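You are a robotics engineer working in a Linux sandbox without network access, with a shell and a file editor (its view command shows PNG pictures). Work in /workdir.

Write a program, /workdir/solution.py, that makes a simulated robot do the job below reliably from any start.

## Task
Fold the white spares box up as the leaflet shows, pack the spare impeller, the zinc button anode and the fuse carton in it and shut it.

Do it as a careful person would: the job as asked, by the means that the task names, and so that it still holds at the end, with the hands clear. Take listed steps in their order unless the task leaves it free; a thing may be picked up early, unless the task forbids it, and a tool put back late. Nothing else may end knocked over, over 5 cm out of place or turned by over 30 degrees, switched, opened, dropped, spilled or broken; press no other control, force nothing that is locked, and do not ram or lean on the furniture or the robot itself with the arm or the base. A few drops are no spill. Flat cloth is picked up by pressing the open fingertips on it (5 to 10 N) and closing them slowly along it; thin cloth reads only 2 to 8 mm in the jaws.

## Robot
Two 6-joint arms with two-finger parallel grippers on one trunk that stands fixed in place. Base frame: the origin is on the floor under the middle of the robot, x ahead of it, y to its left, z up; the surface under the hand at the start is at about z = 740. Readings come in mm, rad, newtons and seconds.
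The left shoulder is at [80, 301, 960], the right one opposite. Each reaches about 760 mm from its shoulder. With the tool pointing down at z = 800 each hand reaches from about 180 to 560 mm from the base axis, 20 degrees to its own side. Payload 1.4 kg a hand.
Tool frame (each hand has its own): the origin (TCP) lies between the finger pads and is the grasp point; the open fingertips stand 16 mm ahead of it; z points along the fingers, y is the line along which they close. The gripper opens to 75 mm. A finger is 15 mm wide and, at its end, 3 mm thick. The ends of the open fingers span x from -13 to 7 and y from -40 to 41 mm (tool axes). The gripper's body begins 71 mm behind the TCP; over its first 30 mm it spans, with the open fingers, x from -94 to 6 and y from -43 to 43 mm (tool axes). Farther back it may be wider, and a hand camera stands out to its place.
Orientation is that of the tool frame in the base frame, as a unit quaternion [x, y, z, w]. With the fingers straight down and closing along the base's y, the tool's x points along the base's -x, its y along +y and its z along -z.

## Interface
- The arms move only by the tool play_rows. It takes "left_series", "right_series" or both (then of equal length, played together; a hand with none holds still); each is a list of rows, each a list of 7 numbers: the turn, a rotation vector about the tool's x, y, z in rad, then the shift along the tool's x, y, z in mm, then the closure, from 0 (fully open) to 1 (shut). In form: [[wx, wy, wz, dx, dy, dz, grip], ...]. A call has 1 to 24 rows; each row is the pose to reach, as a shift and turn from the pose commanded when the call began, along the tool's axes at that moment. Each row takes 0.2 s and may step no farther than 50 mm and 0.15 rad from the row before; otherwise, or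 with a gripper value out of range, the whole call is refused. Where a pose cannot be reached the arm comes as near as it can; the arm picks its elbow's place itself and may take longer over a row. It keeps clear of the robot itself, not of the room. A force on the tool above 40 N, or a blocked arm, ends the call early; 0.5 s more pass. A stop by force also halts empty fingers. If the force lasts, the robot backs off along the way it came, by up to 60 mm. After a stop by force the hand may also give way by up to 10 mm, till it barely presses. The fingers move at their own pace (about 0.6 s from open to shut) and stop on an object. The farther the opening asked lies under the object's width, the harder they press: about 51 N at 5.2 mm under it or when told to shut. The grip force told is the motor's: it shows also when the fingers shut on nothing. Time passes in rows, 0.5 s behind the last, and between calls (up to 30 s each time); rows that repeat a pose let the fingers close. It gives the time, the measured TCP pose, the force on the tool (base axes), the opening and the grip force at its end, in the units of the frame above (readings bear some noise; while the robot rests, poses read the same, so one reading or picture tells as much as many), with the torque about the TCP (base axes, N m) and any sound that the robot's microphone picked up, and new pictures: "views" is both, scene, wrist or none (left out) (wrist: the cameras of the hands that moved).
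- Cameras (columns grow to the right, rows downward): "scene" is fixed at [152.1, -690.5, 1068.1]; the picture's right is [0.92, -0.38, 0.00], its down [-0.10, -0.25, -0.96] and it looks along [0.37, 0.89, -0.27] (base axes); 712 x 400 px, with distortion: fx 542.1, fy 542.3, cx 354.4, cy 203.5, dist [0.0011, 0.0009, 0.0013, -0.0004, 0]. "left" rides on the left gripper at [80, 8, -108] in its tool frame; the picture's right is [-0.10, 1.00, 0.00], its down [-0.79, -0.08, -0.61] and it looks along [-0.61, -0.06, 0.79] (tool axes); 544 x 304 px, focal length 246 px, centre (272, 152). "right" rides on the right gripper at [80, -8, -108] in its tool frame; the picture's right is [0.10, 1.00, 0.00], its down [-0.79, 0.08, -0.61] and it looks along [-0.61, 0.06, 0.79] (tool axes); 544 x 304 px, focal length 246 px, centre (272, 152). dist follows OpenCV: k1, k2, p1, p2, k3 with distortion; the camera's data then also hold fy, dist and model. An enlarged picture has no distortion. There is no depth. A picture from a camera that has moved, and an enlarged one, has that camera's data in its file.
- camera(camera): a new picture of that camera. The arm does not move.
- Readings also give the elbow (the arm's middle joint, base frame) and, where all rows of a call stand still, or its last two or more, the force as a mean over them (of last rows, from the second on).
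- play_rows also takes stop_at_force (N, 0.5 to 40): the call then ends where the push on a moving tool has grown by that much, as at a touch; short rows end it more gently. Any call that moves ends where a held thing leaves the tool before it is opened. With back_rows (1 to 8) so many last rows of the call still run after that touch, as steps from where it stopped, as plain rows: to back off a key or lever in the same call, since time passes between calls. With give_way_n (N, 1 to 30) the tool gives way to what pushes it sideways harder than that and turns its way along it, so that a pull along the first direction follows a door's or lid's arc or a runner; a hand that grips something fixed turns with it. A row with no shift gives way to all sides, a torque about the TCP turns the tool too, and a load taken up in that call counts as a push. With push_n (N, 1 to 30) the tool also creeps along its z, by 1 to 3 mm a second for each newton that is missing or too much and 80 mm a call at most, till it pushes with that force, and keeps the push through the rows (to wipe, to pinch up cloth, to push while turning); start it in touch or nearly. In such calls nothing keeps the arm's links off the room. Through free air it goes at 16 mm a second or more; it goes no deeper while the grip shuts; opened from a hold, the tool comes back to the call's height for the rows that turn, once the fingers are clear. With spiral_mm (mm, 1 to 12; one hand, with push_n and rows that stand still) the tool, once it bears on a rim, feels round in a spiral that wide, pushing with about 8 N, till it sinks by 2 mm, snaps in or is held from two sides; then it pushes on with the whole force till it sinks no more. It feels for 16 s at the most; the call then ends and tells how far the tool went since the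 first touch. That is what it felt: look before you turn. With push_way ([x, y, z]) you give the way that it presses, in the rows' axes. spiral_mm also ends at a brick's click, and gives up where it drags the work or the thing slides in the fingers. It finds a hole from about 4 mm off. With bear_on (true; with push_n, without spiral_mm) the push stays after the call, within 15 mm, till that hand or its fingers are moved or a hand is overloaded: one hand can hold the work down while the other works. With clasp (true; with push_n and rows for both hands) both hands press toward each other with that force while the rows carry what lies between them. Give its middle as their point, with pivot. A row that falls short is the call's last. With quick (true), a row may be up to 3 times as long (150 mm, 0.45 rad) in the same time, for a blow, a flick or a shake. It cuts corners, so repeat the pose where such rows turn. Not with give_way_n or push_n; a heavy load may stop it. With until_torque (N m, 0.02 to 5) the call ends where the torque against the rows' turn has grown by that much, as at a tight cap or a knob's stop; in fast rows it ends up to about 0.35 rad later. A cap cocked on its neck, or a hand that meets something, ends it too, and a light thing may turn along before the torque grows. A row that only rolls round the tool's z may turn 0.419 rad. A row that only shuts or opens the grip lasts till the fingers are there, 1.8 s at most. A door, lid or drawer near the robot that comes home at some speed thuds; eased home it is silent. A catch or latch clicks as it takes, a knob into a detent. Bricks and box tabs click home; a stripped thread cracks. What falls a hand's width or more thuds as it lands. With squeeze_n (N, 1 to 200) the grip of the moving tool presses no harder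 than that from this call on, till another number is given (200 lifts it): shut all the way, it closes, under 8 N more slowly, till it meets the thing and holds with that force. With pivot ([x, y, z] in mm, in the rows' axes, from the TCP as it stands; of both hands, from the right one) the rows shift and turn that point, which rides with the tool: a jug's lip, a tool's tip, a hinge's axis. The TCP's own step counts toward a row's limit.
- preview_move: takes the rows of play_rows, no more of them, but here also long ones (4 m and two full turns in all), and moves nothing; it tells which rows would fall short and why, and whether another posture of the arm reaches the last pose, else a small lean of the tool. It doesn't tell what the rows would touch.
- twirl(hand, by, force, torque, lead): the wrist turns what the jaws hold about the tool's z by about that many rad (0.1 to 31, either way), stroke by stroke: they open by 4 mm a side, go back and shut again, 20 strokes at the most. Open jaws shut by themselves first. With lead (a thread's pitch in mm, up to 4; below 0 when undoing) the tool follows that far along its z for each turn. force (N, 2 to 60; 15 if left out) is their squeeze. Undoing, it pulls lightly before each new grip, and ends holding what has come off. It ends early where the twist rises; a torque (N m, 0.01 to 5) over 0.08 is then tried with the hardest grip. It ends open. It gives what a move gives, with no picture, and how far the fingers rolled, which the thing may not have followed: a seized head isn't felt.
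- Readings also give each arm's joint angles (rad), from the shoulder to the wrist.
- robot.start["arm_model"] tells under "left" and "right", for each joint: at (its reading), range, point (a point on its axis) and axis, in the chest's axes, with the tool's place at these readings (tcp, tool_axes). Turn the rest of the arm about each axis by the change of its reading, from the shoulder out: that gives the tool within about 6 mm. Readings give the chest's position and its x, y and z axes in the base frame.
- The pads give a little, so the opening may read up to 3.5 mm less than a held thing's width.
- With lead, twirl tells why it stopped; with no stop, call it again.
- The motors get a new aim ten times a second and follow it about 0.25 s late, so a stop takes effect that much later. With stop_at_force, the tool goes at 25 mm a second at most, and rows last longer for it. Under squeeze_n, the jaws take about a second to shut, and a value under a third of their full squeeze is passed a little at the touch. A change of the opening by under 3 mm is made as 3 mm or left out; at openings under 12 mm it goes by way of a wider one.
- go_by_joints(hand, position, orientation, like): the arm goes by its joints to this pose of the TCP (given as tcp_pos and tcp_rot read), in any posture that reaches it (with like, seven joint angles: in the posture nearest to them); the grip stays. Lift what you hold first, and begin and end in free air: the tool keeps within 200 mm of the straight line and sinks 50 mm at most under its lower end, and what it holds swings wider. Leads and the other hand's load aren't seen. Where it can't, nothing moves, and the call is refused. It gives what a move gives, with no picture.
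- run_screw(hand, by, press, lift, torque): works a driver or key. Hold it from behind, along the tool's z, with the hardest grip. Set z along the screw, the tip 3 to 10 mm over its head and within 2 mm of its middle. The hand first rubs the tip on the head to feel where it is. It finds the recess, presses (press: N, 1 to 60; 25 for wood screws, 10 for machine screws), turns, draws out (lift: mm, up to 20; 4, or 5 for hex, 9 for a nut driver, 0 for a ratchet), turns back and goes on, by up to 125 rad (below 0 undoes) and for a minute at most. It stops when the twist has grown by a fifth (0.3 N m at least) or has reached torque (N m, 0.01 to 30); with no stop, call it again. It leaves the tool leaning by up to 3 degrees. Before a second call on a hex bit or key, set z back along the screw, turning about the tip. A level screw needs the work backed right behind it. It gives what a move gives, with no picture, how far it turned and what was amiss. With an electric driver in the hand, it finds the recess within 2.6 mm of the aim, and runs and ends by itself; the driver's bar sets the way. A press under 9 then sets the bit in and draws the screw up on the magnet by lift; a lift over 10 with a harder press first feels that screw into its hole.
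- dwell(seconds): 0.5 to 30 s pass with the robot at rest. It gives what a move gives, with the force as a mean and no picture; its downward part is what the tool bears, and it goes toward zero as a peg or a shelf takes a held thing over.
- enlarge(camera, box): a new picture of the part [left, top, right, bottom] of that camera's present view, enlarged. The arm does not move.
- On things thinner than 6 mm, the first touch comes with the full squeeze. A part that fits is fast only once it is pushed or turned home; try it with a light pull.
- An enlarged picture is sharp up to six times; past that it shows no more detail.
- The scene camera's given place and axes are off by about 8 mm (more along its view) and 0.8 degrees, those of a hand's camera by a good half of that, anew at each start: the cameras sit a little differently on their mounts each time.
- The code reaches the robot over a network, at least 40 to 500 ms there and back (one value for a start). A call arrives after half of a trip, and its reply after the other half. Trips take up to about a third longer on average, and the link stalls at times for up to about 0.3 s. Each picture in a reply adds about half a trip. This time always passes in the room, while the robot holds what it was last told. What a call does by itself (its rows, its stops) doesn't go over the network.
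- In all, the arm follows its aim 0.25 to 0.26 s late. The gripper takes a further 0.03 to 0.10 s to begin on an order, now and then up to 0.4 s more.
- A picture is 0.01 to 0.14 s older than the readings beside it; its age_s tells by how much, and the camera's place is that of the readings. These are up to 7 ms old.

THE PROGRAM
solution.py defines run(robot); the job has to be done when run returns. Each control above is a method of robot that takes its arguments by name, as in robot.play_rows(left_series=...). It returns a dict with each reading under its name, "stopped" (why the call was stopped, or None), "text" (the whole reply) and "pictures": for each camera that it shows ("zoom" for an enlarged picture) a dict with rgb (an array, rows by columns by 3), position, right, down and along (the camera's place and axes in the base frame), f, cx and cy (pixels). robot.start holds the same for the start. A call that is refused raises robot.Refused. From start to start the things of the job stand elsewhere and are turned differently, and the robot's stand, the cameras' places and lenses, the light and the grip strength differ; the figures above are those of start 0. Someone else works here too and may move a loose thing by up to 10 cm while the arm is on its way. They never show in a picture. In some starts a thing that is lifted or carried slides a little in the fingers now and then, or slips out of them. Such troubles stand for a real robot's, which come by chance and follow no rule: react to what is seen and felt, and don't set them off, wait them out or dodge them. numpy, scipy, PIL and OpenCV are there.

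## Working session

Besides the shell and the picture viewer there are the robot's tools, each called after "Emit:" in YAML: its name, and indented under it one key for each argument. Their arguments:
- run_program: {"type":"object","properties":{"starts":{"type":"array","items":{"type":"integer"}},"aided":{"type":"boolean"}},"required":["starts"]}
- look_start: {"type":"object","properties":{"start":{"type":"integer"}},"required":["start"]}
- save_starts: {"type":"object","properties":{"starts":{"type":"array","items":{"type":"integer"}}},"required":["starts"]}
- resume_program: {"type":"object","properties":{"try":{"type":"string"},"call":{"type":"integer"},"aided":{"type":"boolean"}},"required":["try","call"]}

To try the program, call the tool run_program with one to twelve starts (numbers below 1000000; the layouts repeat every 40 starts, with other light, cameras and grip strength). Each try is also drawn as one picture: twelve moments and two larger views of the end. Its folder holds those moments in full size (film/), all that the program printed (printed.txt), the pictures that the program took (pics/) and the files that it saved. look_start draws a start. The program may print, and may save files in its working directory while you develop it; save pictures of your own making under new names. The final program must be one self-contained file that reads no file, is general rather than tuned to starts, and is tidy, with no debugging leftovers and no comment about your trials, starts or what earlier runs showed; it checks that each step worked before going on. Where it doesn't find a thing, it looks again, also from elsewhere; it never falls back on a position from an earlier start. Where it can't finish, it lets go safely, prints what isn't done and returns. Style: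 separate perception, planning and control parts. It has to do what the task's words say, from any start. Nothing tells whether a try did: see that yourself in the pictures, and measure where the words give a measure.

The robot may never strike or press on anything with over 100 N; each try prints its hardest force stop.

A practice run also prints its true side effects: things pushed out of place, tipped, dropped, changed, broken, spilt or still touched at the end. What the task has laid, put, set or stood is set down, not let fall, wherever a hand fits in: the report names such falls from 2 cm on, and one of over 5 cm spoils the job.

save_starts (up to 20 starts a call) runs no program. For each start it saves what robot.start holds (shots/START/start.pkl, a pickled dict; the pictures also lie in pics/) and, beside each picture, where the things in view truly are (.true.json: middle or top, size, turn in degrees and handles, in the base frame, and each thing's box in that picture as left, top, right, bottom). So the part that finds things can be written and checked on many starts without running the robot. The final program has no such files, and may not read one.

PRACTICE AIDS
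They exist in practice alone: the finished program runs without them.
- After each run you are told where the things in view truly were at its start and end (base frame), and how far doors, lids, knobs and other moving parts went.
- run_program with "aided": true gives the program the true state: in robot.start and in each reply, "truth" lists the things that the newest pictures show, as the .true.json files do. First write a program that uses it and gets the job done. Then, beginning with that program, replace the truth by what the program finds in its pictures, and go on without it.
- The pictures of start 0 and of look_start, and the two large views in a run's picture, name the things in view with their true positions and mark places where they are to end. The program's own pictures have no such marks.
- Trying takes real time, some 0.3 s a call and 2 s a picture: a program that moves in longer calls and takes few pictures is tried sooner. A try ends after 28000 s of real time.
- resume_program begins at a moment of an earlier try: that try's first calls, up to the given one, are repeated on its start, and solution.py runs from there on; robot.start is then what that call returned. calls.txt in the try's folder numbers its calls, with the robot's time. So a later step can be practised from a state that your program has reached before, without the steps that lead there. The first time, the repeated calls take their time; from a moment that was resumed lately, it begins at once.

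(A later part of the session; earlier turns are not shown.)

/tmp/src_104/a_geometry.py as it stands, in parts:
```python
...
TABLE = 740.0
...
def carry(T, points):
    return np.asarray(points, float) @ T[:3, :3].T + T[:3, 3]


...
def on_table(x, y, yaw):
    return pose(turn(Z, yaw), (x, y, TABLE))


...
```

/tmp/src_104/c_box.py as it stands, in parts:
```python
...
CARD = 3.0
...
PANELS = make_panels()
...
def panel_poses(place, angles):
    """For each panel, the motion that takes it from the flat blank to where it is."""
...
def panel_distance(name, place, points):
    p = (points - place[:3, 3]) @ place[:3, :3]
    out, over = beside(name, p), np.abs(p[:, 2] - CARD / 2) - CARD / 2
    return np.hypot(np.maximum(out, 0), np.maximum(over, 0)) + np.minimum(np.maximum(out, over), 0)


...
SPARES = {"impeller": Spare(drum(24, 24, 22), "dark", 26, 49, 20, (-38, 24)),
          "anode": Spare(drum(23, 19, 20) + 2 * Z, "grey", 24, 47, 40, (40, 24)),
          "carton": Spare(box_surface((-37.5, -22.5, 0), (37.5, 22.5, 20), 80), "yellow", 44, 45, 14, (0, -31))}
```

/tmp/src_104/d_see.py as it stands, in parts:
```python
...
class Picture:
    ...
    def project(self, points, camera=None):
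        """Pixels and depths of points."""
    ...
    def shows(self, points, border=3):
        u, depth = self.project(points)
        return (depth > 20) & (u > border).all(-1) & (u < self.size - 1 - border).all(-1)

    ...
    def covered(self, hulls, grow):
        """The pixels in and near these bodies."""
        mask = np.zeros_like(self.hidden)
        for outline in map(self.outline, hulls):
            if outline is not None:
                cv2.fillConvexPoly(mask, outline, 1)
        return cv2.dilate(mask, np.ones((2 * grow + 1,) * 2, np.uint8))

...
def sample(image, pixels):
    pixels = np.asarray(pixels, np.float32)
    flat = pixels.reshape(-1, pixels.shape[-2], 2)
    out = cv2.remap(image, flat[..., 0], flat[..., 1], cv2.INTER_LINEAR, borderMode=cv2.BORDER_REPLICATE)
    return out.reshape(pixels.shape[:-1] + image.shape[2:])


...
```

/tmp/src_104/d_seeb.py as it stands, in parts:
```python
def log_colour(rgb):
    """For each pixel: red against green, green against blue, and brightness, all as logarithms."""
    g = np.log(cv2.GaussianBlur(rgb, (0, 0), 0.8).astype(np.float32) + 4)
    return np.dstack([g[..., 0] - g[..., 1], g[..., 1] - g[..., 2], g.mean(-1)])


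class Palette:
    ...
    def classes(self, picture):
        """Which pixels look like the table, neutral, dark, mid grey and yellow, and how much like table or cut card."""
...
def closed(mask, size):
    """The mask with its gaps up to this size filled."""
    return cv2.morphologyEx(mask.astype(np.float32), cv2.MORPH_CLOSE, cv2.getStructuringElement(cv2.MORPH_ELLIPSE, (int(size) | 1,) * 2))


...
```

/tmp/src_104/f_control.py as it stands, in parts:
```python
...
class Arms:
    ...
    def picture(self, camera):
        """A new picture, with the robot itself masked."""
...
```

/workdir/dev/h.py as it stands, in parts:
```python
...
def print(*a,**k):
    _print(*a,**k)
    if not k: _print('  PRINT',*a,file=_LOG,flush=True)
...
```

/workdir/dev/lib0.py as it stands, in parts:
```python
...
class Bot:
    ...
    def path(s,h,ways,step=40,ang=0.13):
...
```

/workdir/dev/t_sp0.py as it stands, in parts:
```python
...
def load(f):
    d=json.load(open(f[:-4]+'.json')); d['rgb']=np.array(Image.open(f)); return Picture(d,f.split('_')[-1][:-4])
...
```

```bash
cd /workdir && cat > /tmp/oc.py <<'E'
import sys; sys.path.insert(0,'/workdir/dev')
from lib import *
def spot(picture, masked, name, flat, dbg=False):
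    corners = np.vstack([carry(P, [(*c, 0) for c in PANELS[n][3]]) for n, P in flat.items()])
    low, high = corners.min(0) - 20, corners.max(0) + 20
    points = np.stack(np.meshgrid(np.arange(low[0], high[0], 2), np.arange(low[1], high[1], 2), [TABLE + CARD], indexing="ij"), -1)[:, :, 0]
    inside = np.min([panel_distance(n, P, points.reshape(-1, 3)) for n, P in flat.items()], 0).reshape(points.shape[:2]) < 3
    pixels = picture.project(points + 20 * Z)[0]
    seen = picture.shows(points + 20 * Z) & (sample(masked, pixels) == 0)
    level = sample(log_colour(picture.rgb)[..., 2], pixels)
    radius = np.hypot(*np.meshgrid(*[np.arange(-18, 19) * 2.0] * 2))
    def mean(image, inner, outer):
        kernel = ((radius >= inner) & (radius <= outer)).astype(np.float32)
        return cv2.filter2D(image.astype(np.float32), -1, kernel / kernel.sum(), borderType=cv2.BORDER_CONSTANT)
    hole,body,around=mean(level,0,4),mean(level,11,17),mean(level*seen,29,36)/np.maximum(mean(seen,29,36),0.01)
    rough=np.sqrt(np.maximum(mean(level**2,11,17)-body**2,0))
    ok=(mean(inside,0,18)>0.99)&(mean(seen,0,20)>0.95)&(mean(seen,29,36)>0.5)
    cl={k:sample(v.astype(np.float32),pixels) for k,v in picture.classes.items()}
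    F=dict(hole=body-hole,con=around-body,rough=rough,grey=mean(cl['grey'],11,17),dark=mean(closed(cl['dark'],9),0,20),dark2=mean(cl['dark']*seen,29,36),yel=mean(cl['yellow'],0,30),neu=mean(cl['neutral'],0,17))
    score={'anode':F['hole']-2*rough+np.minimum(F['con'],0.2)-(1-F['neu']),'impeller':F['dark']-F['dark2']+0.2*F['con'],'carton':2.5*F['yel']}[name]
    score=np.where(ok,score,-9); i=np.unravel_index(score.argmax(),score.shape)
    return score[i],points[i],{k:round(float(v[i]),2) for k,v in F.items()}
D=pickle.load(open('/tmp/oncard.pkl','rb')); R={n:([],[]) for n in SPARES}
for o in D:
    p=o['pic']; p.classes=o['pal'].classes(p); flat={n:P for n,P in panel_poses(o['place'],o['angles']).items() if P[2,2]>0.998 and P[2,3]<TABLE+5}
    for n in SPARES:
        others=[carry(on_table(*v[0][:2],v[1]),SPARES[m].hull) for m,v in o['true'].items() if m!=n]
        s,at,F=spot(p,p.hidden|p.covered(others,3),n,flat)
        e=np.linalg.norm(at[:2]-o['true'][n][0][:2]) if n in o['true'] else 999
        R[n][int(e>12)].append((round(float(s),2),round(float(e),1),o['run'],o['call'],F))
for n,(hit,miss) in R.items():
    print(n,'hits',len(hit),'scores',np.percentile([h[0] for h in hit],[0,10,25,50,100]),'err',np.percentile([h[1] for h in hit],[50,90,100]),'present but missed',sum(m[1]<999 for m in miss))
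    for h in sorted(hit,key=lambda h:h[0])[:2]: print('   low',h)
    for m in sorted(miss,key=lambda m:-m[0])[:4]: print('   false',m)
E
python3 /tmp/oc.py 2>&1 | cut -c1-220
```

```text
Traceback (most recent call last):
  File "/tmp/oc.py", line 32, in <module>
    print(n,'hits',len(hit),'scores',np.percentile([h[0] for h in hit],[0,10,25,50,100]),'err',np.percentile([h[1] for h in hit],[50,90,100]),'present but missed',sum(m[1]<999 for m in miss))
                                     ~~~~~~~~~~~~~^^^^^^^^^^^^^^^^^^^^^^^^^^^^^^^^^^^^^^
IndexError: index -1 is out of bounds for axis 0 with size 0
```

```bash
cd /workdir && ls && cat b.sh && wc -l src/*.py && diff -r src /tmp/src_104 && ./b.sh && diff solution.py /tmp/clean_104.py && echo same
```

```text
__pycache__
b.sh
dev
geo.py
layouts.pkl
mont.py
old
pics
real.pkl
runs
shots
solution.py
src
start0
tab.py
tmp.png
#!/bin/bash
# ./b.sh            -> clean solution ; ./b.sh dev/x.py ... -> with dev harness
cd /workdir; cat $(LC_ALL=C ls src/[a-z]_*.py) "$@" > solution.py; python3 -m py_compile solution.py
   137 src/a_geometry.py
   174 src/b_arm.py
   165 src/c_box.py
   215 src/d_see.py
   175 src/d_seeb.py
   186 src/d_seec.py
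   276 src/e_plan.py
   399 src/e_planb.py
   286 src/e_planc.py
   207 src/f_control.py
   653 src/g_job.py
  2873 total
same
```

```bash
cd /workdir && cat src/g_job.py
```

```text
Hold = collections.namedtuple("Hold", "holder hand place")


class Worker(Layout):
    """Moves the hands among the things, and keeps its idea of them up to date."""

    def __init__(self, arms):
        super().__init__(on_table(400, 0, 0))
        self.arms, self.models = arms, arms.model
        self.palettes, self.leads, self.glimpses = {}, {name: [] for name in SPARES}, {}
        self.held, self.busy, self.seen = None, set(), False

    # ----- Moving

    def travel(self, hand, q, grip=None):
        """Take a hand through free air to these joint angles."""
        arms, other = self.arms, opposite(hand)
        grip = arms.grip[hand] if grip is None else grip
        if arms.width(hand) > OPENING * (1 - grip) + 30:  # the jaws may be slower than the arm, and must not arrive open
            arms.swing(hand, [arms.wanted[hand]], grip, 7)
        width = max(arms.width(hand), OPENING * (1 - grip))
        arms.swing(hand, self.route(self.models[hand], arms.wanted[hand], q, width, arms.hands()[other]), grip)
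        if gap(arms.at(hand), arms.goal(hand))[0] > 30:
            raise Hitch(f"the {hand} hand is held up on its way")

    def go_to(self, hand, T, grip=None):
        self.travel(hand, self.models[hand].joints_for(T)[0], grip)
        self.arms.settle(hand)

    def park(self, hand):
        if np.abs(self.arms.wanted[hand] - PARK[hand]).max() > 0.01:
            self.travel(hand, PARK[hand])

    def make_way(self, hand, poses):
        """Park the other hand if it is idle and near any of these poses."""
        other = opposite(hand)
        at, width = self.arms.hands()[other]
        if other not in self.busy and any(hands_apart({hand: T, other: at}, {hand: OPENING, other: width}) < 90 for T in poses):
            self.park(other)

    def perform(self, script):
        arms, hand = self.arms, script.hand
        if all(h == hand for h, _, _ in script.poses()):
            self.make_way(hand, [T for _, T, _ in script.poses()][::3])
        before = {**{name: self.angles[name] for name in script.result}, **script.mishap, **self.otherwise}
        self.seen, self.otherwise = False, {**script.result, **script.mishap, **self.otherwise}
        extra = dict.fromkeys(HANDS, NO_PUSH)
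        for stroke in script.strokes:
            if stroke.free:
                self.go_to(hand, stroke.ways[hand][0].T, stroke.ways[hand][0].grip)
            elif stroke.ways:
                ways = {h: [Aim(aim.T, aim.push + extra[h], aim.grip) for aim in way] for h, way in stroke.ways.items()}
                arms.move(ways, stroke.step, **({"squeeze_n": stroke.squeeze} if stroke.squeeze else {}))
            if stroke.insist:
                arms.catch_up(stroke.ways, stroke.insist)
                extra = {h: arms.push[h] - way[-1].push for h, way in stroke.ways.items()}
            if stroke.reads and not stroke.reads[0] <= arms.width(hand) <= stroke.reads[1]:
                raise Hitch(f"the {hand} jaws read {arms.width(hand):.1f} mm where they should hold card")
            if stroke.hold:
                arms.wait(stroke.hold)
        self.angles.update(script.result)
        self.otherwise = before

    def back_off(self, hand):
        """Let go of whatever the hand has and draw it back."""
        arms = self.arms
        T = arms.at(hand)
        grip = closure(arms.width(hand) + 22) if 0.3 < arms.width(hand) < 60 else arms.grip[hand]
        away = [backed(T, 45), shifted(T, 45 * Z)]
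        away = max(away, key=lambda A: min(0, self.models[hand].joints_for(A)[1], self.clearances(hand, A, OPENING, {})["beam"]))
        try:
            arms.move({hand: [T, Aim(T, grip=grip), T, T, away]}, 10)
        except Hitch as hitch:
            print("While drawing back:", hitch)
        self.busy.discard(hand)
        if self.held and self.held.hand == hand:
            self.held = None

    def hold(self, holder):
        script = holding(self, holder)
        self.held = Hold(holder, script.hand, self.place)
        self.perform(script)
        self.busy.add(script.hand)
        self.arms.ease(script.hand)

    def let_go(self):
        if self.held:
            holder, hand, _ = self.held
            T = self.arms.goal(hand)
            way = [T, shifted(T, 10 * Z)] if holder else [T, Aim(T, grip=closure(26)), T, T, shifted(T, 50 * Z)]
            self.arms.move({hand: way}, 10)
            self.busy.discard(hand)
            self.held = None

    # ----- Looking

    def photograph(self, camera):
        picture = self.arms.picture(camera)
        picture.classes = self.palettes[camera].classes(picture)
        for hand in HANDS:
            if len(self.load[hand]):
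                picture.hidden = picture.hidden | picture.covered([carry(self.arms.at(hand), self.load[hand])], 4)
        picture.blind = self.blind(picture)
        return picture

    def box_picture(self, hand):
        picture = self.photograph(hand)
        picture.hidden = picture.hidden | self.behind_spares(picture)
        picture.blind = picture.blind | picture.hidden
        return picture

    def look(self, hands, subject=(), doubt=1.0):
        """Bring the box's place and creases up to date, with an eye to the subject's creases."""
        arms, pictures, fit = self.arms, [], None
        expected, otherwise = dict(self.angles), {**self.angles, **self.otherwise}
        for hand in (list(hands) * 4)[:4]:
            if opposite(hand) not in self.busy:
                self.park(opposite(hand))
            q = self.box_view(self.models[hand], arms.hands(), subject, pictures)
            if q is None:
                continue
            self.travel(hand, q, OPEN)
            pictures.insert(0, self.box_picture(hand))
            fit = locate_box(pictures, self.place, expected, otherwise, self.loose())
            if fit.misfit() < 2 * GOOD_FIT:
                self.set_place(fit.shape.place)
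                self.angles = dict(fit.shape.angles)
            if fit.misfit() < GOOD_FIT and Doubt(fit.shape, subject, self.loose(), pictures).left().max() < doubt:
                break
        if fit is None or fit.misfit() > 2 * GOOD_FIT:
            self.angles = expected
            raise Hitch("the box is not to be made out")
        self.seen, self.otherwise = True, {}

    def see_spares(self, picture, expected=None):
        """Take in the spares that a picture shows well, and return their names; one just seen need not show its colour."""
        masked, found = picture.blind | picture.covered(box_hulls(self.place, self.angles), 3), []
        for name in ("carton", "impeller", "anode"):
            spot = None if name in self.packed else spot_spares(picture, masked).get(name)
            self.glimpses[name] = [spot[1][:3, 3]] if spot else []
            guesses = [(spot[1], 0.55)] if spot and spot[0] > 0.6 and gap(spot[1], picture.pose)[0] < 450 else []
            for guess, enough in guesses + ([(self.spares[name], 0.7)] if name == expected else []):
                filled, place = fit_spare(picture, masked, name, guess)
                if filled > enough and picture.share_shown(carry(place, 1.15 * SPARES[name].hull)) > 0.72:
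                    self.spares[name] = place
                    found.append(name)
                    break
            if name in self.spares:
                masked = masked | picture.covered([carry(self.spares[name], SPARES[name].hull)], 2)
        return found

    def view(self, target, distance):
        """Point the camera of a free hand at the target; returns that hand, or None."""
        for hand in sorted(set(HANDS) - self.busy, key=lambda h: np.linalg.norm(target - arm_base(h))):
            other = opposite(hand)
            beside_it = self.arms.hands()[other] if other in self.busy else (forward(other, PARK[other]), OPENING)
            q = self.plain_view(self.models[hand], target, distance, beside_it)
            if q is not None:
                self.make_way(hand, [self.models[hand].tool(q)])
                self.travel(hand, q, OPEN)
                return hand
        return None

    def find_spare(self, name):
        """Look at a spare from close by: where it was last seen, where it seemed to be, then wherever the table has shown least."""
        likely = [self.spares[name][:3, 3]] if name in self.spares else self.leads[name][:3]
        points, followed_up = self.open_table(), list(likely)
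        away, looks = np.linalg.norm(points - (likely + [self.place[:3, 3]])[0], axis=1), np.zeros(len(points))
        while likely or looks.min() < 2:
            k = np.argmin(away + 300 * looks + 1e4 * (looks >= 2))
            target, distance = (likely.pop(0), 280) if likely else (points[k], 350 - 80 * looks[k])
            shown = np.linalg.norm(points - target, axis=1) < 60
            if hand := self.view(target, distance):
                picture = self.photograph(hand)
                shown |= picture.shows_table(points)
                if name in self.see_spares(picture):
                    at = self.spares[name][:3, 3]
                    if np.linalg.norm(at - target) < 60 or not (hand := self.view(at, 280)) or name in self.see_spares(self.photograph(hand)):
                        return self.spares[name]
                fresh = [at for at in self.glimpses[name] if all(np.linalg.norm(at - old) > 25 for old in followed_up)]
                likely, followed_up = likely + fresh, followed_up + fresh
            looks += shown
        raise Trouble(f"the {name} is not to be found")


# =============================================================================
# The job
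# =============================================================================

class Job(Worker):
    def __init__(self, arms):
        super().__init__(arms)
        self.calibration, self.bench, self.sites, self.site = None, None, {}, None

    # ----- Getting to know the place

    def first_sight(self, again):
        """Find the flat blank, and return the scene camera's picture."""
        arms, self.calibration = self.arms, Calibration(self.models)
        self.leaflet = on_table(520, 0, 0)
        for hand in HANDS:
            self.park(hand)
        scene = arms.picture("scene")
        found = None if again % 2 else find_blank(scene, Picture(arms.robot.start["pictures"]["scene"], "scene"))
        for y in (150, -150, 0, 300, -300):
            if not found and (hand := self.view(np.array([400.0, y, TABLE]), 380)):
                found = find_blank(arms.picture(hand))
        if not found:
            raise Hitch("the flat box is not to be found")
        self.set_place(found[0])
        self.leaflet = on_table(max(480, carry(self.place, BLANK_RIM[0])[:, 0].max() - 30), self.place[1, 3], 0)
        self.calibration.new_place(self.place)
        return scene

    def calibrate(self, hand, count):
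        """Fit the arm's model to views of the flat blank, and return the pictures."""
        calibration, pictures, sighted = self.calibration, [], 0
        self.park(opposite(hand))
        for q in itertools.islice(self.blank_views(self.models[hand], len(calibration.guesses)), 2 * count + 4):
            self.travel(hand, q, OPEN)
            picture, known = self.arms.picture(hand), len(calibration.sightings[hand]) > 2
            sighting = (known and sight_blank(picture, self.place, 14)) or sight_blank(picture, self.place, 40)
            if not sighting:
                continue
            seen_at = picture.pose @ inverse(sighting[0])
            if known and np.linalg.norm((seen_at - self.place)[:2, 3]) > 15:
                calibration.new_place(seen_at)
                pictures = []
            calibration.add(hand, picture.joints, *sighting)
            pictures, sighted = pictures + [picture], sighted + 1
            if sighted == count:
                calibration.fingertips[hand] = find_fingertips(pictures, self.models[hand].mount) or calibration.fingertips.get(hand)
            calibration.solve(2)
            self.set_place(calibration.place())
            if sighted == count:
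                return pictures
        raise Hitch(f"the {hand} camera cannot make out the flat box")

    def survey(self, again):
        """Calibrate the arms, and find the table, the leaflet and the spares."""
        arms, pictures = self.arms, {"scene": [self.first_sight(again)]}
        for hand in HANDS:
            pictures[hand] = self.calibrate(hand, 6)
            for picture in pictures[hand]:
                arms.situate(picture)
            self.palettes[hand] = Palette(pictures[hand], self.place)
            for x, y in ((150, 580), (350, 450), (580, 380), (560, 60), (300, 120)):
                q = self.plain_view(self.models[hand], np.array([x, y * SIDE[hand], TABLE]), 340, arms.hands()[opposite(hand)])
                if q is not None:
                    self.travel(hand, q)
                    pictures[hand].append(arms.picture(hand))
        fit = locate_camera(pictures["scene"][0], self.place, 14)
        if fit and pictures["scene"][0].clear(carry(self.place, BLANK_RIM[0])).mean() > 0.3:
            arms.scene_pose = pictures["scene"][0].pose = fit[0]
            self.palettes["scene"] = Palette(pictures["scene"], self.place)
        pictures = [picture for camera in self.palettes for picture in pictures[camera]]
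        self.bench = Bench(self.place)
        for picture in pictures:
            arms.situate(picture)
            picture.classes = self.palettes[picture.camera].classes(picture)
            self.bench.add(picture)
        self.table, leaflet = self.bench.outline(), self.bench.leaflet()
        self.leaflet = self.leaflet if leaflet is None else leaflet
        spots = [spot_spares(p, self.blind(p) | p.covered(box_hulls(self.place, self.angles), 3)) for p in pictures]
        for name in SPARES:
            for _, place in sorted((spot[name] for spot in spots if name in spot), key=lambda spot: -spot[0]):
                if all(np.linalg.norm(place[:3, 3] - lead) > 60 for lead in self.leads[name]):
                    self.leads[name].append(place[:3, 3])
        for name in ("carton", "impeller", "anode"):
            self.find_spare(name)
        self.sites = plan_sites(self, self.models)

    def clear_the_way(self):
        """Set aside the spares that lie where the card will slide or the hands will work, or where the open box will screen them."""
        path = [carry(blend(self.place, self.sites["tray"].place, s), BLANK_RIM[0][::2]) for s in np.linspace(0, 1.05, 12)]
        taken = np.vstack(path + [site.footprint(site.place) for site in self.sites.values()])
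        for _ in range(8):
            blocking = [name for name, at in self.spares.items()
                        if spare_distance(name, at, taken * (1, 1, 0) + TABLE * Z).min() < min(22, spare_distance(name, at, path[0]).min() - 3)
                        or screened(self, self.models, name, at, self.sites["shut"].place)]
            if not blocking:
                return
            self.set_aside(blocking[0], taken)
< truncated lines 286-326 >
...ce) @ arms.goal(hand)
        arms.move({hand: [arms.goal(hand), T, T, Aim(T, -8 * Z)]}, 10)
        self.set_place(place)
        self.held = Hold(None, hand, self.place)
        self.look([self.lid_hand])

    def recover(self):
        """Get both hands empty and off the box after a hitch, and see how it is now."""
        slipped = self.put_back()
        for hand in sorted(HANDS, key=lambda h: bool(self.held) and h == self.held.hand):
            if self.arms.at(hand)[2, 3] < TABLE + 220:
                self.back_off(hand)
        self.held, self.busy, self.seen = None, set(), False
        if self.table:
            self.look(HANDS, list(self.otherwise))
        if slipped:
            self.find_spare(slipped)

    def persist(self, action, tries=6):
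        """Do action(earlier tries) until it goes without a hitch."""
        for again in range(tries):
            try:
                if again:
                    self.recover()
                return action(again)
            except Hitch as hitch:
                print("A try failed, as", hitch)
        raise Trouble("all tries have failed")

    def get_ready(self, step, subject):
        """Have the box in its place for a step, held, and seen as it is now."""
        worker = opposite(holding(self, step.holder).hand)
        if self.site != step.site:
            self.bring(step.site)
        for _ in range(4):
            if not self.held or self.held.holder != step.holder:
                self.let_go()
                self.hold(step.holder)
            if not self.seen:
                self.look([worker], subject)
            if gap(self.place, self.held.place)[0] < 12:
                return
            self.let_go()
        raise Hitch("the box does not stay where it is held")

    def prepare(self, step, again, subject):
        """Get ready for a step and return its script; a box that has strayed out of easy reach is brought back first."""
        if not self.sites[step.site].allows(holding(self, step.holder)):
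            self.site = None
        self.get_ready(step, subject)
        if not self.sites[step.site].allows(step.plan(self, again)):
            self.site = None
            self.get_ready(step, subject)
        return step.plan(self, again)

    def fold(self, step, again):
        def folded():
            return all(low <= self.angles[name] <= high for name, (low, high) in step.ranges.items())

        if again and folded():
            return
        script = self.prepare(step, again, step.ranges)
        self.perform(script)
        self.look([script.hand], step.ranges)
        if not folded():
            self.otherwise = {**script.result, **script.mishap}
            raise Hitch("the card does not stay folded")

    def close_wall(self):
        """Squeeze the double wall shut right down to its foot, and return how far off the hand that leaves."""
        arms, hand = self.arms, self.front_hand
        for _ in range(5):
            self.perform(squeeze_wall(self))
            lag = (arms.at(hand) - arms.goal(hand))[:3, 3]
            if lag[2] < 3 and arms.width(hand) < DOUBLE_WALL[1]:
                break
        if not DOUBLE_WALL[0] < arms.width(hand) < DOUBLE_WALL[1] + 4:
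            raise Hitch("the inner wall does not fold down")
        return lag

    def lock_wall(self, step, again):
        """Roll the inner wall into the box and work at it until both of its tabs have clicked home."""
        arms, script = self.arms, self.prepare(step, again, ["front"])
        if arms.clicks < 2:
            self.perform(script)
            lag = self.close_wall()
            for force in (20, 22, 25, 27, 27):
                if arms.clicks < 2:
                    self.perform(rub_wall_down(self, force))
                if arms.clicks < 2 and arms.width(script.hand) > DOUBLE_WALL[1]:
                    lag = self.close_wall()
            self.perform(leave_wall(self))
            self.set_place(shifted(self.place, (lag @ self.v) * self.v))
            self.otherwise = {}
        self.perform(press_wall_top(self))
        if arms.clicks < 2:
            self.otherwise = {"front": 50.0, "top": 45.0, "inner": 30.0}
            raise Hitch("the inner wall's tabs do not click home")
        self.locked = [name for name in CREASES if name.startswith(("front", "top", "inner", "side"))]
        self.angles.update(dict.fromkeys(self.locked, 90.0))
        self.otherwise = {}

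    # ----- Packing

    def grasp(self, name, plan):
        """Pick a spare up as planned by plan(place); returns the transfer, or None if there is no way."""
        arms, spare = self.arms, SPARES[name]
        self.find_spare(name)
        for _ in range(5):
            place = self.spares.pop(name)
            transfer, self.spares[name] = plan(place), place
            if transfer is None:
                return None
            hand = transfer.hand
            self.make_way(hand, [transfer.take, transfer.put, shifted(transfer.put, 150 * Z)])
            self.go_to(hand, before_taking(transfer.take), OPEN)
            picture = self.photograph(hand)
            transfer = name in self.see_spares(picture, name) and followed(transfer, self.spares[name], picture.pose)
            if not transfer:
                self.find_spare(name)
            elif self.models[hand].joints_for(transfer.take)[1] > 0.005:
                break
            else:
                self.spares[name] = transfer.origin
        else:
            raise Hitch(f"the {name} does not show clearly")
        T, place = transfer.take, transfer.origin
        arms.move({hand: [before_taking(T), backed(T, 28)]}, 15)
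        shift = along_sight(picture.pose, place[:3, 3] + 10 * Z, self.feel_table(hand, T))
        T, place = shifted(T, shift), shifted(place, shift)
        if np.linalg.norm(shift[:2]) > 3:
            arms.move({hand: [shifted(T, 4 * Z - shift * SIDEWAYS)]}, 8)
            self.feel_table(hand, T)
        low = (T, -2 * Z) if name == "anode" else (shifted(T, 2 * Z), NO_PUSH)  # the anode is a dome with a low rim
        arms.move({hand: [Aim(*low)] + [Aim(*low, SHUT)] * 6}, squeeze_n=spare.squeeze)
        transfer = transfer._replace(take=T, origin=place)
        del self.spares[name]
        arms.carried, self.load[hand] = transfer, carry(inverse(T) @ place, box_surface(spare.hull.min(0), spare.hull.max(0), 20))
        if not self.holds_spare():
            arms.move({hand: [shifted(T, 5 * Z)] * 6})
        self.check_grip()
        arms.move({hand: [shifted(T, LIFT * Z)]}, 10)
        self.check_grip()
        return transfer

    def feel_table(self, hand, T):
        """Set the fingertips down in this pose, and return how much higher than that they come to rest."""
        self.arms.move({hand: [shifted(T, 5 * Z)] * 2 + [Aim(T, -3 * Z)] * 3}, 8)
        rise = self.arms.at(hand)[2, 3] - T[2, 3]
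        if rise > 13:
            raise Hitch("the fingers do not get down to the table")
        return max(rise, -5.0)

    def holds_spare(self):
        return abs(self.arms.width(self.arms.carried.hand) - SPARES[self.arms.carried.name].width) < 7

    def check_grip(self):
        if not self.holds_spare():
            raise Hitch(f"the {self.arms.carried.name} is not in the jaws")

    def leave_spare(self, place):
        carried, self.arms.carried = self.arms.carried, None
        self.spares[carried.name], self.load[carried.hand] = place, np.zeros((0, 3))

    def carry_to(self, T):
        """Take the carried spare to this pose, keeping it low over the table for as long as there is room."""
        arms, hand = self.arms, self.arms.carried.hand
        way = self.level_way(self.models[hand], arms.goal(hand), T, arms.width(hand), arms.hands()[opposite(hand)])
        if way:
            arms.move({hand: way})
        self.go_to(hand, T)

    def set_down(self, T, place):
        """Lower the carried spare till it stands, and let go."""
        arms, hand = self.arms, self.arms.carried.hand
        arms.move({hand: [shifted(T, 15 * Z), shifted(T, 3 * Z), Aim(T, -2 * Z), Aim(T, -2 * Z)]}, 10)
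        self.check_grip()
        self.leave_spare(place)
        T = shifted(T, 2 * Z)
        arms.move({hand: [Aim(T, grip=closure(arms.width(hand) + 10)), T, T, shifted(T, (HOVER + 10) * Z)]}, 12)

    def put_back(self):
        """Return a carried spare to where it was taken; if it has slipped out, take it to be below the hand and return its name."""
        carried = self.arms.carried
        if carried and self.holds_spare():
            self.carry_to(shifted(carried.take, LIFT * Z))
            self.set_down(carried.take, carried.origin)
        elif carried:
            self.leave_spare(on_table(*self.arms.at(carried.hand)[:2, 3], 0))
            return carried.name
        return None

    def set_aside(self, name, taken):
        """Carry a spare to a free spot of the table that is easy to reach."""
        def plan(place):
            spots = free_spots(self, self.bench, name, place, taken)
            ways = (plan_transfer(self, self.models, name, place, spot) for spot in [*spots[:4], *spots[4::1 + len(spots) // 12]])
            return next((way for way in ways if way and not screened(self, self.models, name, way.place, self.sites["shut"].place)), None)

        transfer = self.grasp(name, plan)
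        if transfer is None:
            raise Trouble(f"the {name} is out of reach")
        self.carry_to(shifted(transfer.put, LIFT * Z))
        self.set_down(transfer.put, transfer.place)

    def uncover(self, name):
        """If the open box keeps the hands from a spare, slide the box to a place where it does not."""
        def screens(place):
            return screened(self, self.models, name, self.spares[name], place)

        if screens(self.place):
            places = sorted((site.place for site in self.sites.values()), key=lambda place: -gap(place, self.spares[name])[0])
            self.slide_tray(next((place for place in places if not screens(place)), places[0]))
            self.let_go()

    def pack(self, name):
        def plan(place):
            return plan_transfer(self, self.models, name, place, self.spot(*SPARES[name].slot, CARD), self.u if name == "carton" else self.v)

        for _ in range(3):
            self.bring("shut")
            self.let_go()
            transfer = self.grasp(name, plan)
            if transfer:
                break
            self.uncover(name)
            self.set_aside(name, np.vstack([self.sites["shut"].footprint(at) for at in (self.place, self.sites["shut"].place)]))
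        else:
            raise Hitch(f"no hand can take the {name} into the box")
        hand = transfer.hand
        self.carry_to(before_putting(transfer.put))
        fit = locate_box([self.box_picture(hand)], self.place, self.angles, self.angles, self.loose())
        if fit.misfit() < 2 * GOOD_FIT and gap(fit.shape.place, self.place)[0] > 15:
            self.set_place(fit.shape.place)
            raise Hitch("the box has been moved")
        self.set_down(transfer.put, transfer.place)
        self.packed.add(name)
        self.look([hand])

    # ----- Shutting

    def shut(self):
        arms, sprung = self.arms, {"back": 50.0, "lid": 45.0, "flap": 72.0}
        self.bring("shut")
        self.let_go()
        self.look([self.lid_hand], ("back", "lid", "flap"), 0.85)
        if self.angles["back"] + self.angles["lid"] < 168:
            self.perform(stop_in_front(self))
            self.busy.add(self.front_hand)
            try:
                if self.angles["back"] + self.angles["lid"] < 80:
                    self.perform(crease_lid(self))
                self.perform(straddle_lid(self))
                self.busy.add(self.lid_hand)
                self.perform(leave_stop(self))
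                self.tuck()
            except Hitch:
                self.angles.update(sprung)
                raise
        else:
            self.go_to(self.front_hand, shifted(press_lid(self, 0).T, 40 * Z), SHUT)
        self.press_lid_home()
        arms.wait(HOLD_TIME)
        self.otherwise = sprung
        self.look(HANDS, ["lid"])
        if self.angles["back"] + self.angles["lid"] < 175 or self.angles["back"] < 80:
            raise Hitch("the lid does not stay shut")

    def tuck(self):
        """Get the flap behind the inner wall; if it lands on the wall instead, the lid keeps its hand from coming down."""
        arms, hand = self.arms, self.lid_hand
        for more in (0, 1.5, 3):
            self.perform(tuck_flap(self, more))
            if arms.at(hand)[2, 3] < arms.goal(hand)[2, 3] + 3.5:
                return self.perform(onto_lid(self))
        raise Hitch("the flap does not go into the box")

    def press_lid_home(self):
        """Press the lid down gently until it is level, and lift the hands off it."""
        arms, hand, T = self.arms, self.front_hand, press_lid(self, 0).T
        arms.move({hand: [shifted(T, 8 * Z), press_lid(self, 1.5), press_lid(self, 1.5)]}, 3)
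        for force in np.arange(2, 12, 0.7):
            if arms.at(hand)[2, 3] < T[2, 3] + 0.5:
                break
            arms.move({hand: [press_lid(self, force)] * 3})
        if self.lid_hand in self.busy:
            A = arms.goal(self.lid_hand)
            arms.move({self.lid_hand: [shifted(A, 3 * (Z - self.v)), shifted(A, 60 * Z - 10 * self.v)]}, 6)
        arms.wait(HOLD_TIME)
        arms.move({hand: [T, shifted(T, 20 * Z), shifted(T, 60 * Z)]}, 6)
        self.busy.clear()
        self.angles.update(back=88.0, lid=92.0, flap=88.0)

    def stages(self):
        """What there is to do, in order: (description, action that is told the number of earlier tries)."""
        yield "look over the table", self.survey
        yield "lay the flat box within reach", lambda again: self.lay_out()
        for step in procedure(self):
            yield step.what, functools.partial(self.lock_wall if "inner" in step.ranges else self.fold, step)
        for name in SPARES:
            yield f"pack the {name}", lambda again, name=name: name in self.packed or self.pack(name)
        yield "shut the box", lambda again: self.shut()

    def withdraw(self):
        """Leave the hands empty and clear of everything."""
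        for _ in range(3):
            try:
                self.put_back()
                for hand in HANDS:
                    if self.arms.at(hand)[2, 3] < TABLE + 120:
                        self.back_off(hand)
                for hand in HANDS:
                    self.park(hand)
                return
            except (Hitch, self.arms.robot.Refused) as hitch:
                print("While withdrawing:", hitch)


def run(robot):
    job = Job(Arms(robot))
    stages = job.stages()
    for what, action in stages:
        try:
            job.persist(action)
        except (Trouble, robot.Refused) as trouble:
            print(f"Stopped, as {trouble}. Not done:", "; ".join(dict.fromkeys([what] + [later for later, _ in stages])))
            break
    job.withdraw()
```

```bash
cd /workdir && sed -n 284,330p src/g_job.py; cat src/d_seeb.py
```

```text
                return
            self.set_aside(blocking[0], taken)
        raise Trouble("the spares cannot be set aside")

    def lay_out(self):
        """Slide the flat blank to where both hands can work on it, and calibrate the arms there."""
        self.clear_the_way()
        self.look([self.front_hand])
        self.bring("tray")
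        self.calibration.new_place(self.place)
        for hand in (self.front_hand, self.lid_hand):
            self.calibrate(hand, 7)

    # ----- Folding

    def bring(self, name):
        """Move the box to the place for a group of steps."""
        site = self.sites[name]
        for again in range(8):
            if site.will_do(self.place, again):
                self.site = name
                return
            if name == "tray":
                self.let_go()
                scripts, reached = drag(self, self.models, site.place)
                if not scripts:
                    continue
                for script in scripts:
                    self.perform(script)
                self.set_place(reached)
                self.look([self.front_hand])
            else:
                self.slide_tray(site.place)
        raise Trouble("the box cannot be brought within reach")

    def slide_tray(self, place):
        """Take the locked tray by its front wall and slide it to this place."""
        arms, hand = self.arms, self.front_hand
        if not self.held or self.held.holder:
            self.let_go()
            self.hold(None)
        self.park(self.lid_hand)
        T = place @ inverse(self.place) @ arms.goal(hand)
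        arms.move({hand: [arms.goal(hand), T, T, Aim(T, -8 * Z)]}, 10)
        self.set_place(place)
        self.held = Hold(None, hand, self.place)
        self.look([self.lid_hand])

def log_colour(rgb):
    """For each pixel: red against green, green against blue, and brightness, all as logarithms."""
    g = np.log(cv2.GaussianBlur(rgb, (0, 0), 0.8).astype(np.float32) + 4)
    return np.dstack([g[..., 0] - g[..., 1], g[..., 1] - g[..., 2], g.mean(-1)])


class Palette:
    """How one camera renders the white card and the table, learnt from pictures of the flat blank."""

    def __init__(self, pictures, place):
        rim, outward = BLANK_RIM
        around = rim + 22 * outward - CARD * Z

        def colour(points):
            points = carry(place, points)
            return np.median(np.vstack([sample(log_colour(p.rgb), p.project(points)[0])[p.clear(points)] for p in pictures]), 0)

        self.white, self.table = colour(rim - 15 * outward), colour(around[~on_blank(around, 12)])
        patch = place[:3, 3] + [(x, y, 0) for x in range(-450, 451, 12) for y in range(-450, 451, 12) if np.hypot(x, y) < 450]
        self.patch = patch[(patch - place[:3, 3]) @ unit(place[:3, 3] * SIDEWAYS) > -60]  # where the table is sure to be

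    def tints(self, colour):
        """How warm a colour is, from 0 for the card to 1 for the table, and how far it is off the line between the two."""
        red, yellow = np.moveaxis((colour - self.white)[..., :2], -1, 0)
        warm = (red + yellow) / (self.table - self.white)[:2].sum()
        return warm, yellow - red - warm * ((self.table - self.white) @ (-1, 1, 0))

    def follow_light(self, picture, colour):
        """Take the table's tint afresh from a picture that shows enough of it."""
        samples = sample(colour, picture.project(self.patch)[0])[picture.clear(self.patch)]
        warm, hue = self.tints(samples)
        samples = samples[(np.abs(warm - 1.05) < 0.45) & (np.abs(hue) < 0.1)]
        if len(samples) > 100:
            self.table = np.r_[np.median(samples, 0)[:2], self.table[2]]

    def classes(self, picture):
        """Which pixels look like the table, neutral, dark, mid grey and yellow, and how much like table or cut card."""
        colour = log_colour(picture.rgb)
        self.follow_light(picture, colour)
        warm, hue = self.tints(colour)
        hue, (red, yellow, _) = cv2.GaussianBlur(hue, (0, 0), 1.5), np.moveaxis(colour - self.white, -1, 0)
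        level = colour[..., 2] - self.table[2]
        neutral = (np.abs(warm) < 0.45) & (np.abs(hue) < 0.2)
        streak = cv2.morphologyEx(warm.clip(0) - 0.7 * level, cv2.MORPH_TOPHAT, np.ones((7, 7), np.uint8))
        olive = 5 * (hue - 0.03).clip(0)  # shaded card takes on the tint of the walls
        brown = np.maximum((warm - olive - 0.25) / 0.45, (streak - 0.1) / 0.4).clip(0, 1).astype(np.float32)
        table = (warm > 0.55) & (warm < 1.6) & (np.abs(hue) < 0.06) & (level > -1.0)
        return {"brown": brown, "table": table, "bare": np.abs(hue) < 0.035, "neutral": neutral, "dark": (level < -0.5) & ~table,
                "grey": neutral & (level > -0.5), "yellow": (yellow > 0.45) & (hue > 0.3) & (red < 0.38 * yellow)}


class Bench:
    """A plan of the table, from the votes of many pictures."""

    CELL, LOW, SHAPE = 5.0, np.array([-200.0, -900.0]), (250, 360)

    def __init__(self, blank):
        self.blank = blank
        self.grid = np.stack(np.meshgrid(*map(np.arange, self.SHAPE), indexing="ij"), -1) * self.CELL + self.LOW
        self.points = np.concatenate([self.grid, np.full(self.SHAPE + (1,), TABLE)], -1)
        self.votes = {name: np.zeros(self.SHAPE, np.float32) for name in ("all", "table", "neutral")}

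    def add(self, picture):
        rays = self.points - picture.pose[:3, 3]
        steep = -rays[..., 2] / np.linalg.norm(rays, axis=-1)
        weight = picture.clear(self.points) * (steep > 0.2) * steep
        card = on_blank(carry(inverse(self.blank), self.points), 8)
        pixels = picture.project(self.points)[0]
        self.votes["all"] += weight * ~card
        for name, image in (("table", picture.classes["table"] & picture.classes["bare"]), ("neutral", picture.classes["neutral"])):
            self.votes[name] += weight * ~card * sample(image.astype(np.float32), pixels)

    def share(self, name):
        return self.votes[name] / (self.votes["all"] + 0.2)

    def leaflet(self):
        """The middle of the leaflet's foot, with x pointing to its back."""
        half = LEAFLET_SIZE[0] / 2
        x, y = np.meshgrid(*[np.arange(-50, 51) * self.CELL] * 2, indexing="ij")
        body = ((x > 0) & (x < 90) & (np.abs(y) < half)).astype(np.float32)
        around = ((x > -35) & (x < 25) & (np.abs(y) < half + 35)) * (1 - body)
        table, neutral = self.share("table"), self.share("neutral")
        found = []
        for yaw in range(-80, 81, 2):
            M = cv2.getRotationMatrix2D((50, 50), yaw, 1)
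            score = sum(cv2.filter2D(image, -1, cv2.warpAffine(kernel.astype(np.float32), M, (101, 101)), borderType=cv2.BORDER_CONSTANT)
                        for image, kernel in ((neutral - 3 * table, body), (2 * table - neutral, around)))
            score[np.hypot(*np.moveaxis(self.grid, -1, 0)) < 380] = -np.inf
            i = np.unravel_index(score.argmax(), score.shape)
            found.append((float(score[i]) / body.sum(), *self.grid[i], yaw))
        score, x, y, yaw = max(found)
        return on_table(x, y, yaw) if score > 0.5 else None

    def outline(self):
        """The rectangle that the table fills."""
        seen = self.votes["all"] / (self.votes["all"] + 0.2)
        evidence = self.share("table") + self.share("neutral") - 0.6 * seen
        away = np.linalg.norm(self.grid - self.blank[:2, 3], axis=-1)

        def totals(along, within, start):
            """The running total of the evidence, cell by cell along an axis."""
            bins = np.clip((along[within] - start) / self.CELL + 1, 0, 400).astype(int)
            return np.cumsum(np.bincount(bins, evidence[within], 401))

        found, cells = [], int(Table.WIDTH / self.CELL)
        for yaw in range(-60, 61, 2):
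            x, y = np.moveaxis(self.grid @ turn(Z, yaw)[:2, :2], -1, 0)
            x0, y0 = self.blank[:2, 3] @ turn(Z, yaw)[:2, :2]
            inward = totals(-x, away < 480, 60 - x0)
            near = x0 - 60 - self.CELL * inward.argmax()
            across = totals(y, (x > near + 20) & (x < near + 400), y0 - 1000)
            found.append((inward.max() - 3 * abs(yaw), yaw, near, y0 - 1000 + self.CELL * (across[cells:] - across[:-cells]).argmax()))
        return Table(*max(found)[1:])


def closed(mask, size):
    """The mask with its gaps up to this size filled."""
    return cv2.morphologyEx(mask.astype(np.float32), cv2.MORPH_CLOSE, cv2.getStructuringElement(cv2.MORPH_ELLIPSE, (int(size) | 1,) * 2))


def spot_spares(picture, masked):
    """Where the spares seem to lie in a picture: {name: (score, place)}; masked pixels tell nothing."""
    cell, low = 4.0, np.array([-160.0, -850.0])
    grid = np.stack(np.meshgrid(np.arange(255), np.arange(425), indexing="ij"), -1) * cell + low
    points = np.concatenate([grid, np.full(grid.shape[:2] + (1,), TABLE + 12)], -1)
    rays = points - picture.pose[:3, 3]
    pixels = picture.project(points)[0]
    seen = picture.shows(points) & (sample(masked, pixels) == 0) & (-rays[..., 2] > 0.3 * np.linalg.norm(rays, axis=-1))
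    radius = np.hypot(*np.meshgrid(*[np.arange(-18, 19) * cell] * 2))

    def mean(image, inner, outer):
        kernel = ((radius >= inner) & (radius <= outer)).astype(np.float32)
        return cv2.filter2D((image * seen).astype(np.float32), -1, kernel / kernel.sum(), borderType=cv2.BORDER_CONSTANT)

    plan = {name: sample(image.astype(np.float32), pixels) for name, image in picture.classes.items()}
    other, found, plan["dark"] = 1 - plan["table"], {}, closed(plan["dark"] * seen, 5)
    far = np.min([np.linalg.norm(grid - arm_base(hand)[:2], axis=-1) for hand in HANDS], 0) > 700
    for name, (_, colour, *_) in SPARES.items():
        if name == "carton":
            score = np.minimum(2.5 * mean(plan[colour], 0, 30), mean(other, 0, 22)) - 2.5 * mean(other, 56, 70)
        else:
            score = mean(plan[colour], 0, 19) - 2.5 * mean(other, 42, 56)
        score -= 1.5 * np.maximum(0, 0.6 - mean(plan["table"], 44, 66)) + far
        i = np.unravel_index(score.argmax(), score.shape)
        if score[i] > 0.45:
            found[name] = float(score[i]), on_table(*grid[i], 0)
    return found


def fit_spare(picture, masked, name, place):
    """Fit a spare's hull to its blot on the table: (the part of the hull that the blot fills, place)."""
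    hull, zoom = SPARES[name].hull, 2
    corners = picture.project(carry(place, drum(52 if name == "carton" else 36, 52 if name == "carton" else 36, 22)))[0]
    low, high = np.clip([corners.min(0), corners.max(0) + 1], 0, picture.size).astype(int)
    window = np.s_[low[1]:high[1], low[0]:high[0]]
    blot = ~picture.classes["table"][window] & (masked[window] == 0) & (picture.covered([carry(place, 1.4 * drum(38, 38, 16))], 0)[window] > 0)
    blot = np.where(picture.hidden[window], 0.5, blot)  # what is behind the robot counts neither for it nor against it
    blot = cv2.resize(blot.astype(np.float32), None, fx=zoom, fy=zoom)
    if name == "impeller":
        blot = closed(blot, 0.5 * (high - low).mean())
    blot = cv2.GaussianBlur(blot, (0, 0), 0.08 * (high - low).mean())

    def filled(x):
        pixels = (picture.project(carry(on_table(*x), hull))[0] - low + 0.5) * zoom - 0.5
        outline = cv2.convexHull(np.round(8 * pixels).astype(np.int32))
        shape = cv2.fillConvexPoly(np.zeros(blot.shape, np.uint8), outline, 255, cv2.LINE_AA, 3) / 255.0
        return float((blot * shape).sum() / max(shape.sum(), cv2.contourArea(outline) / 64))

    x = max((np.array([*place[:2, 3], yaw]) for yaw in (range(0, 180, 12) if name == "carton" else [0])), key=filled)
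    moves = np.vstack([np.zeros(3)] + [s * e for e in np.diag([1, 1, 1.5])[:3 if name == "carton" else 2] for s in (1, -1)])
    for step in (4, 4, 2, 2, 2, 1, 1, 1, 1, 0.5, 0.5, 0.5):
        x = max(x + step * moves, key=filled)
    return filled(x), on_table(*x)
```

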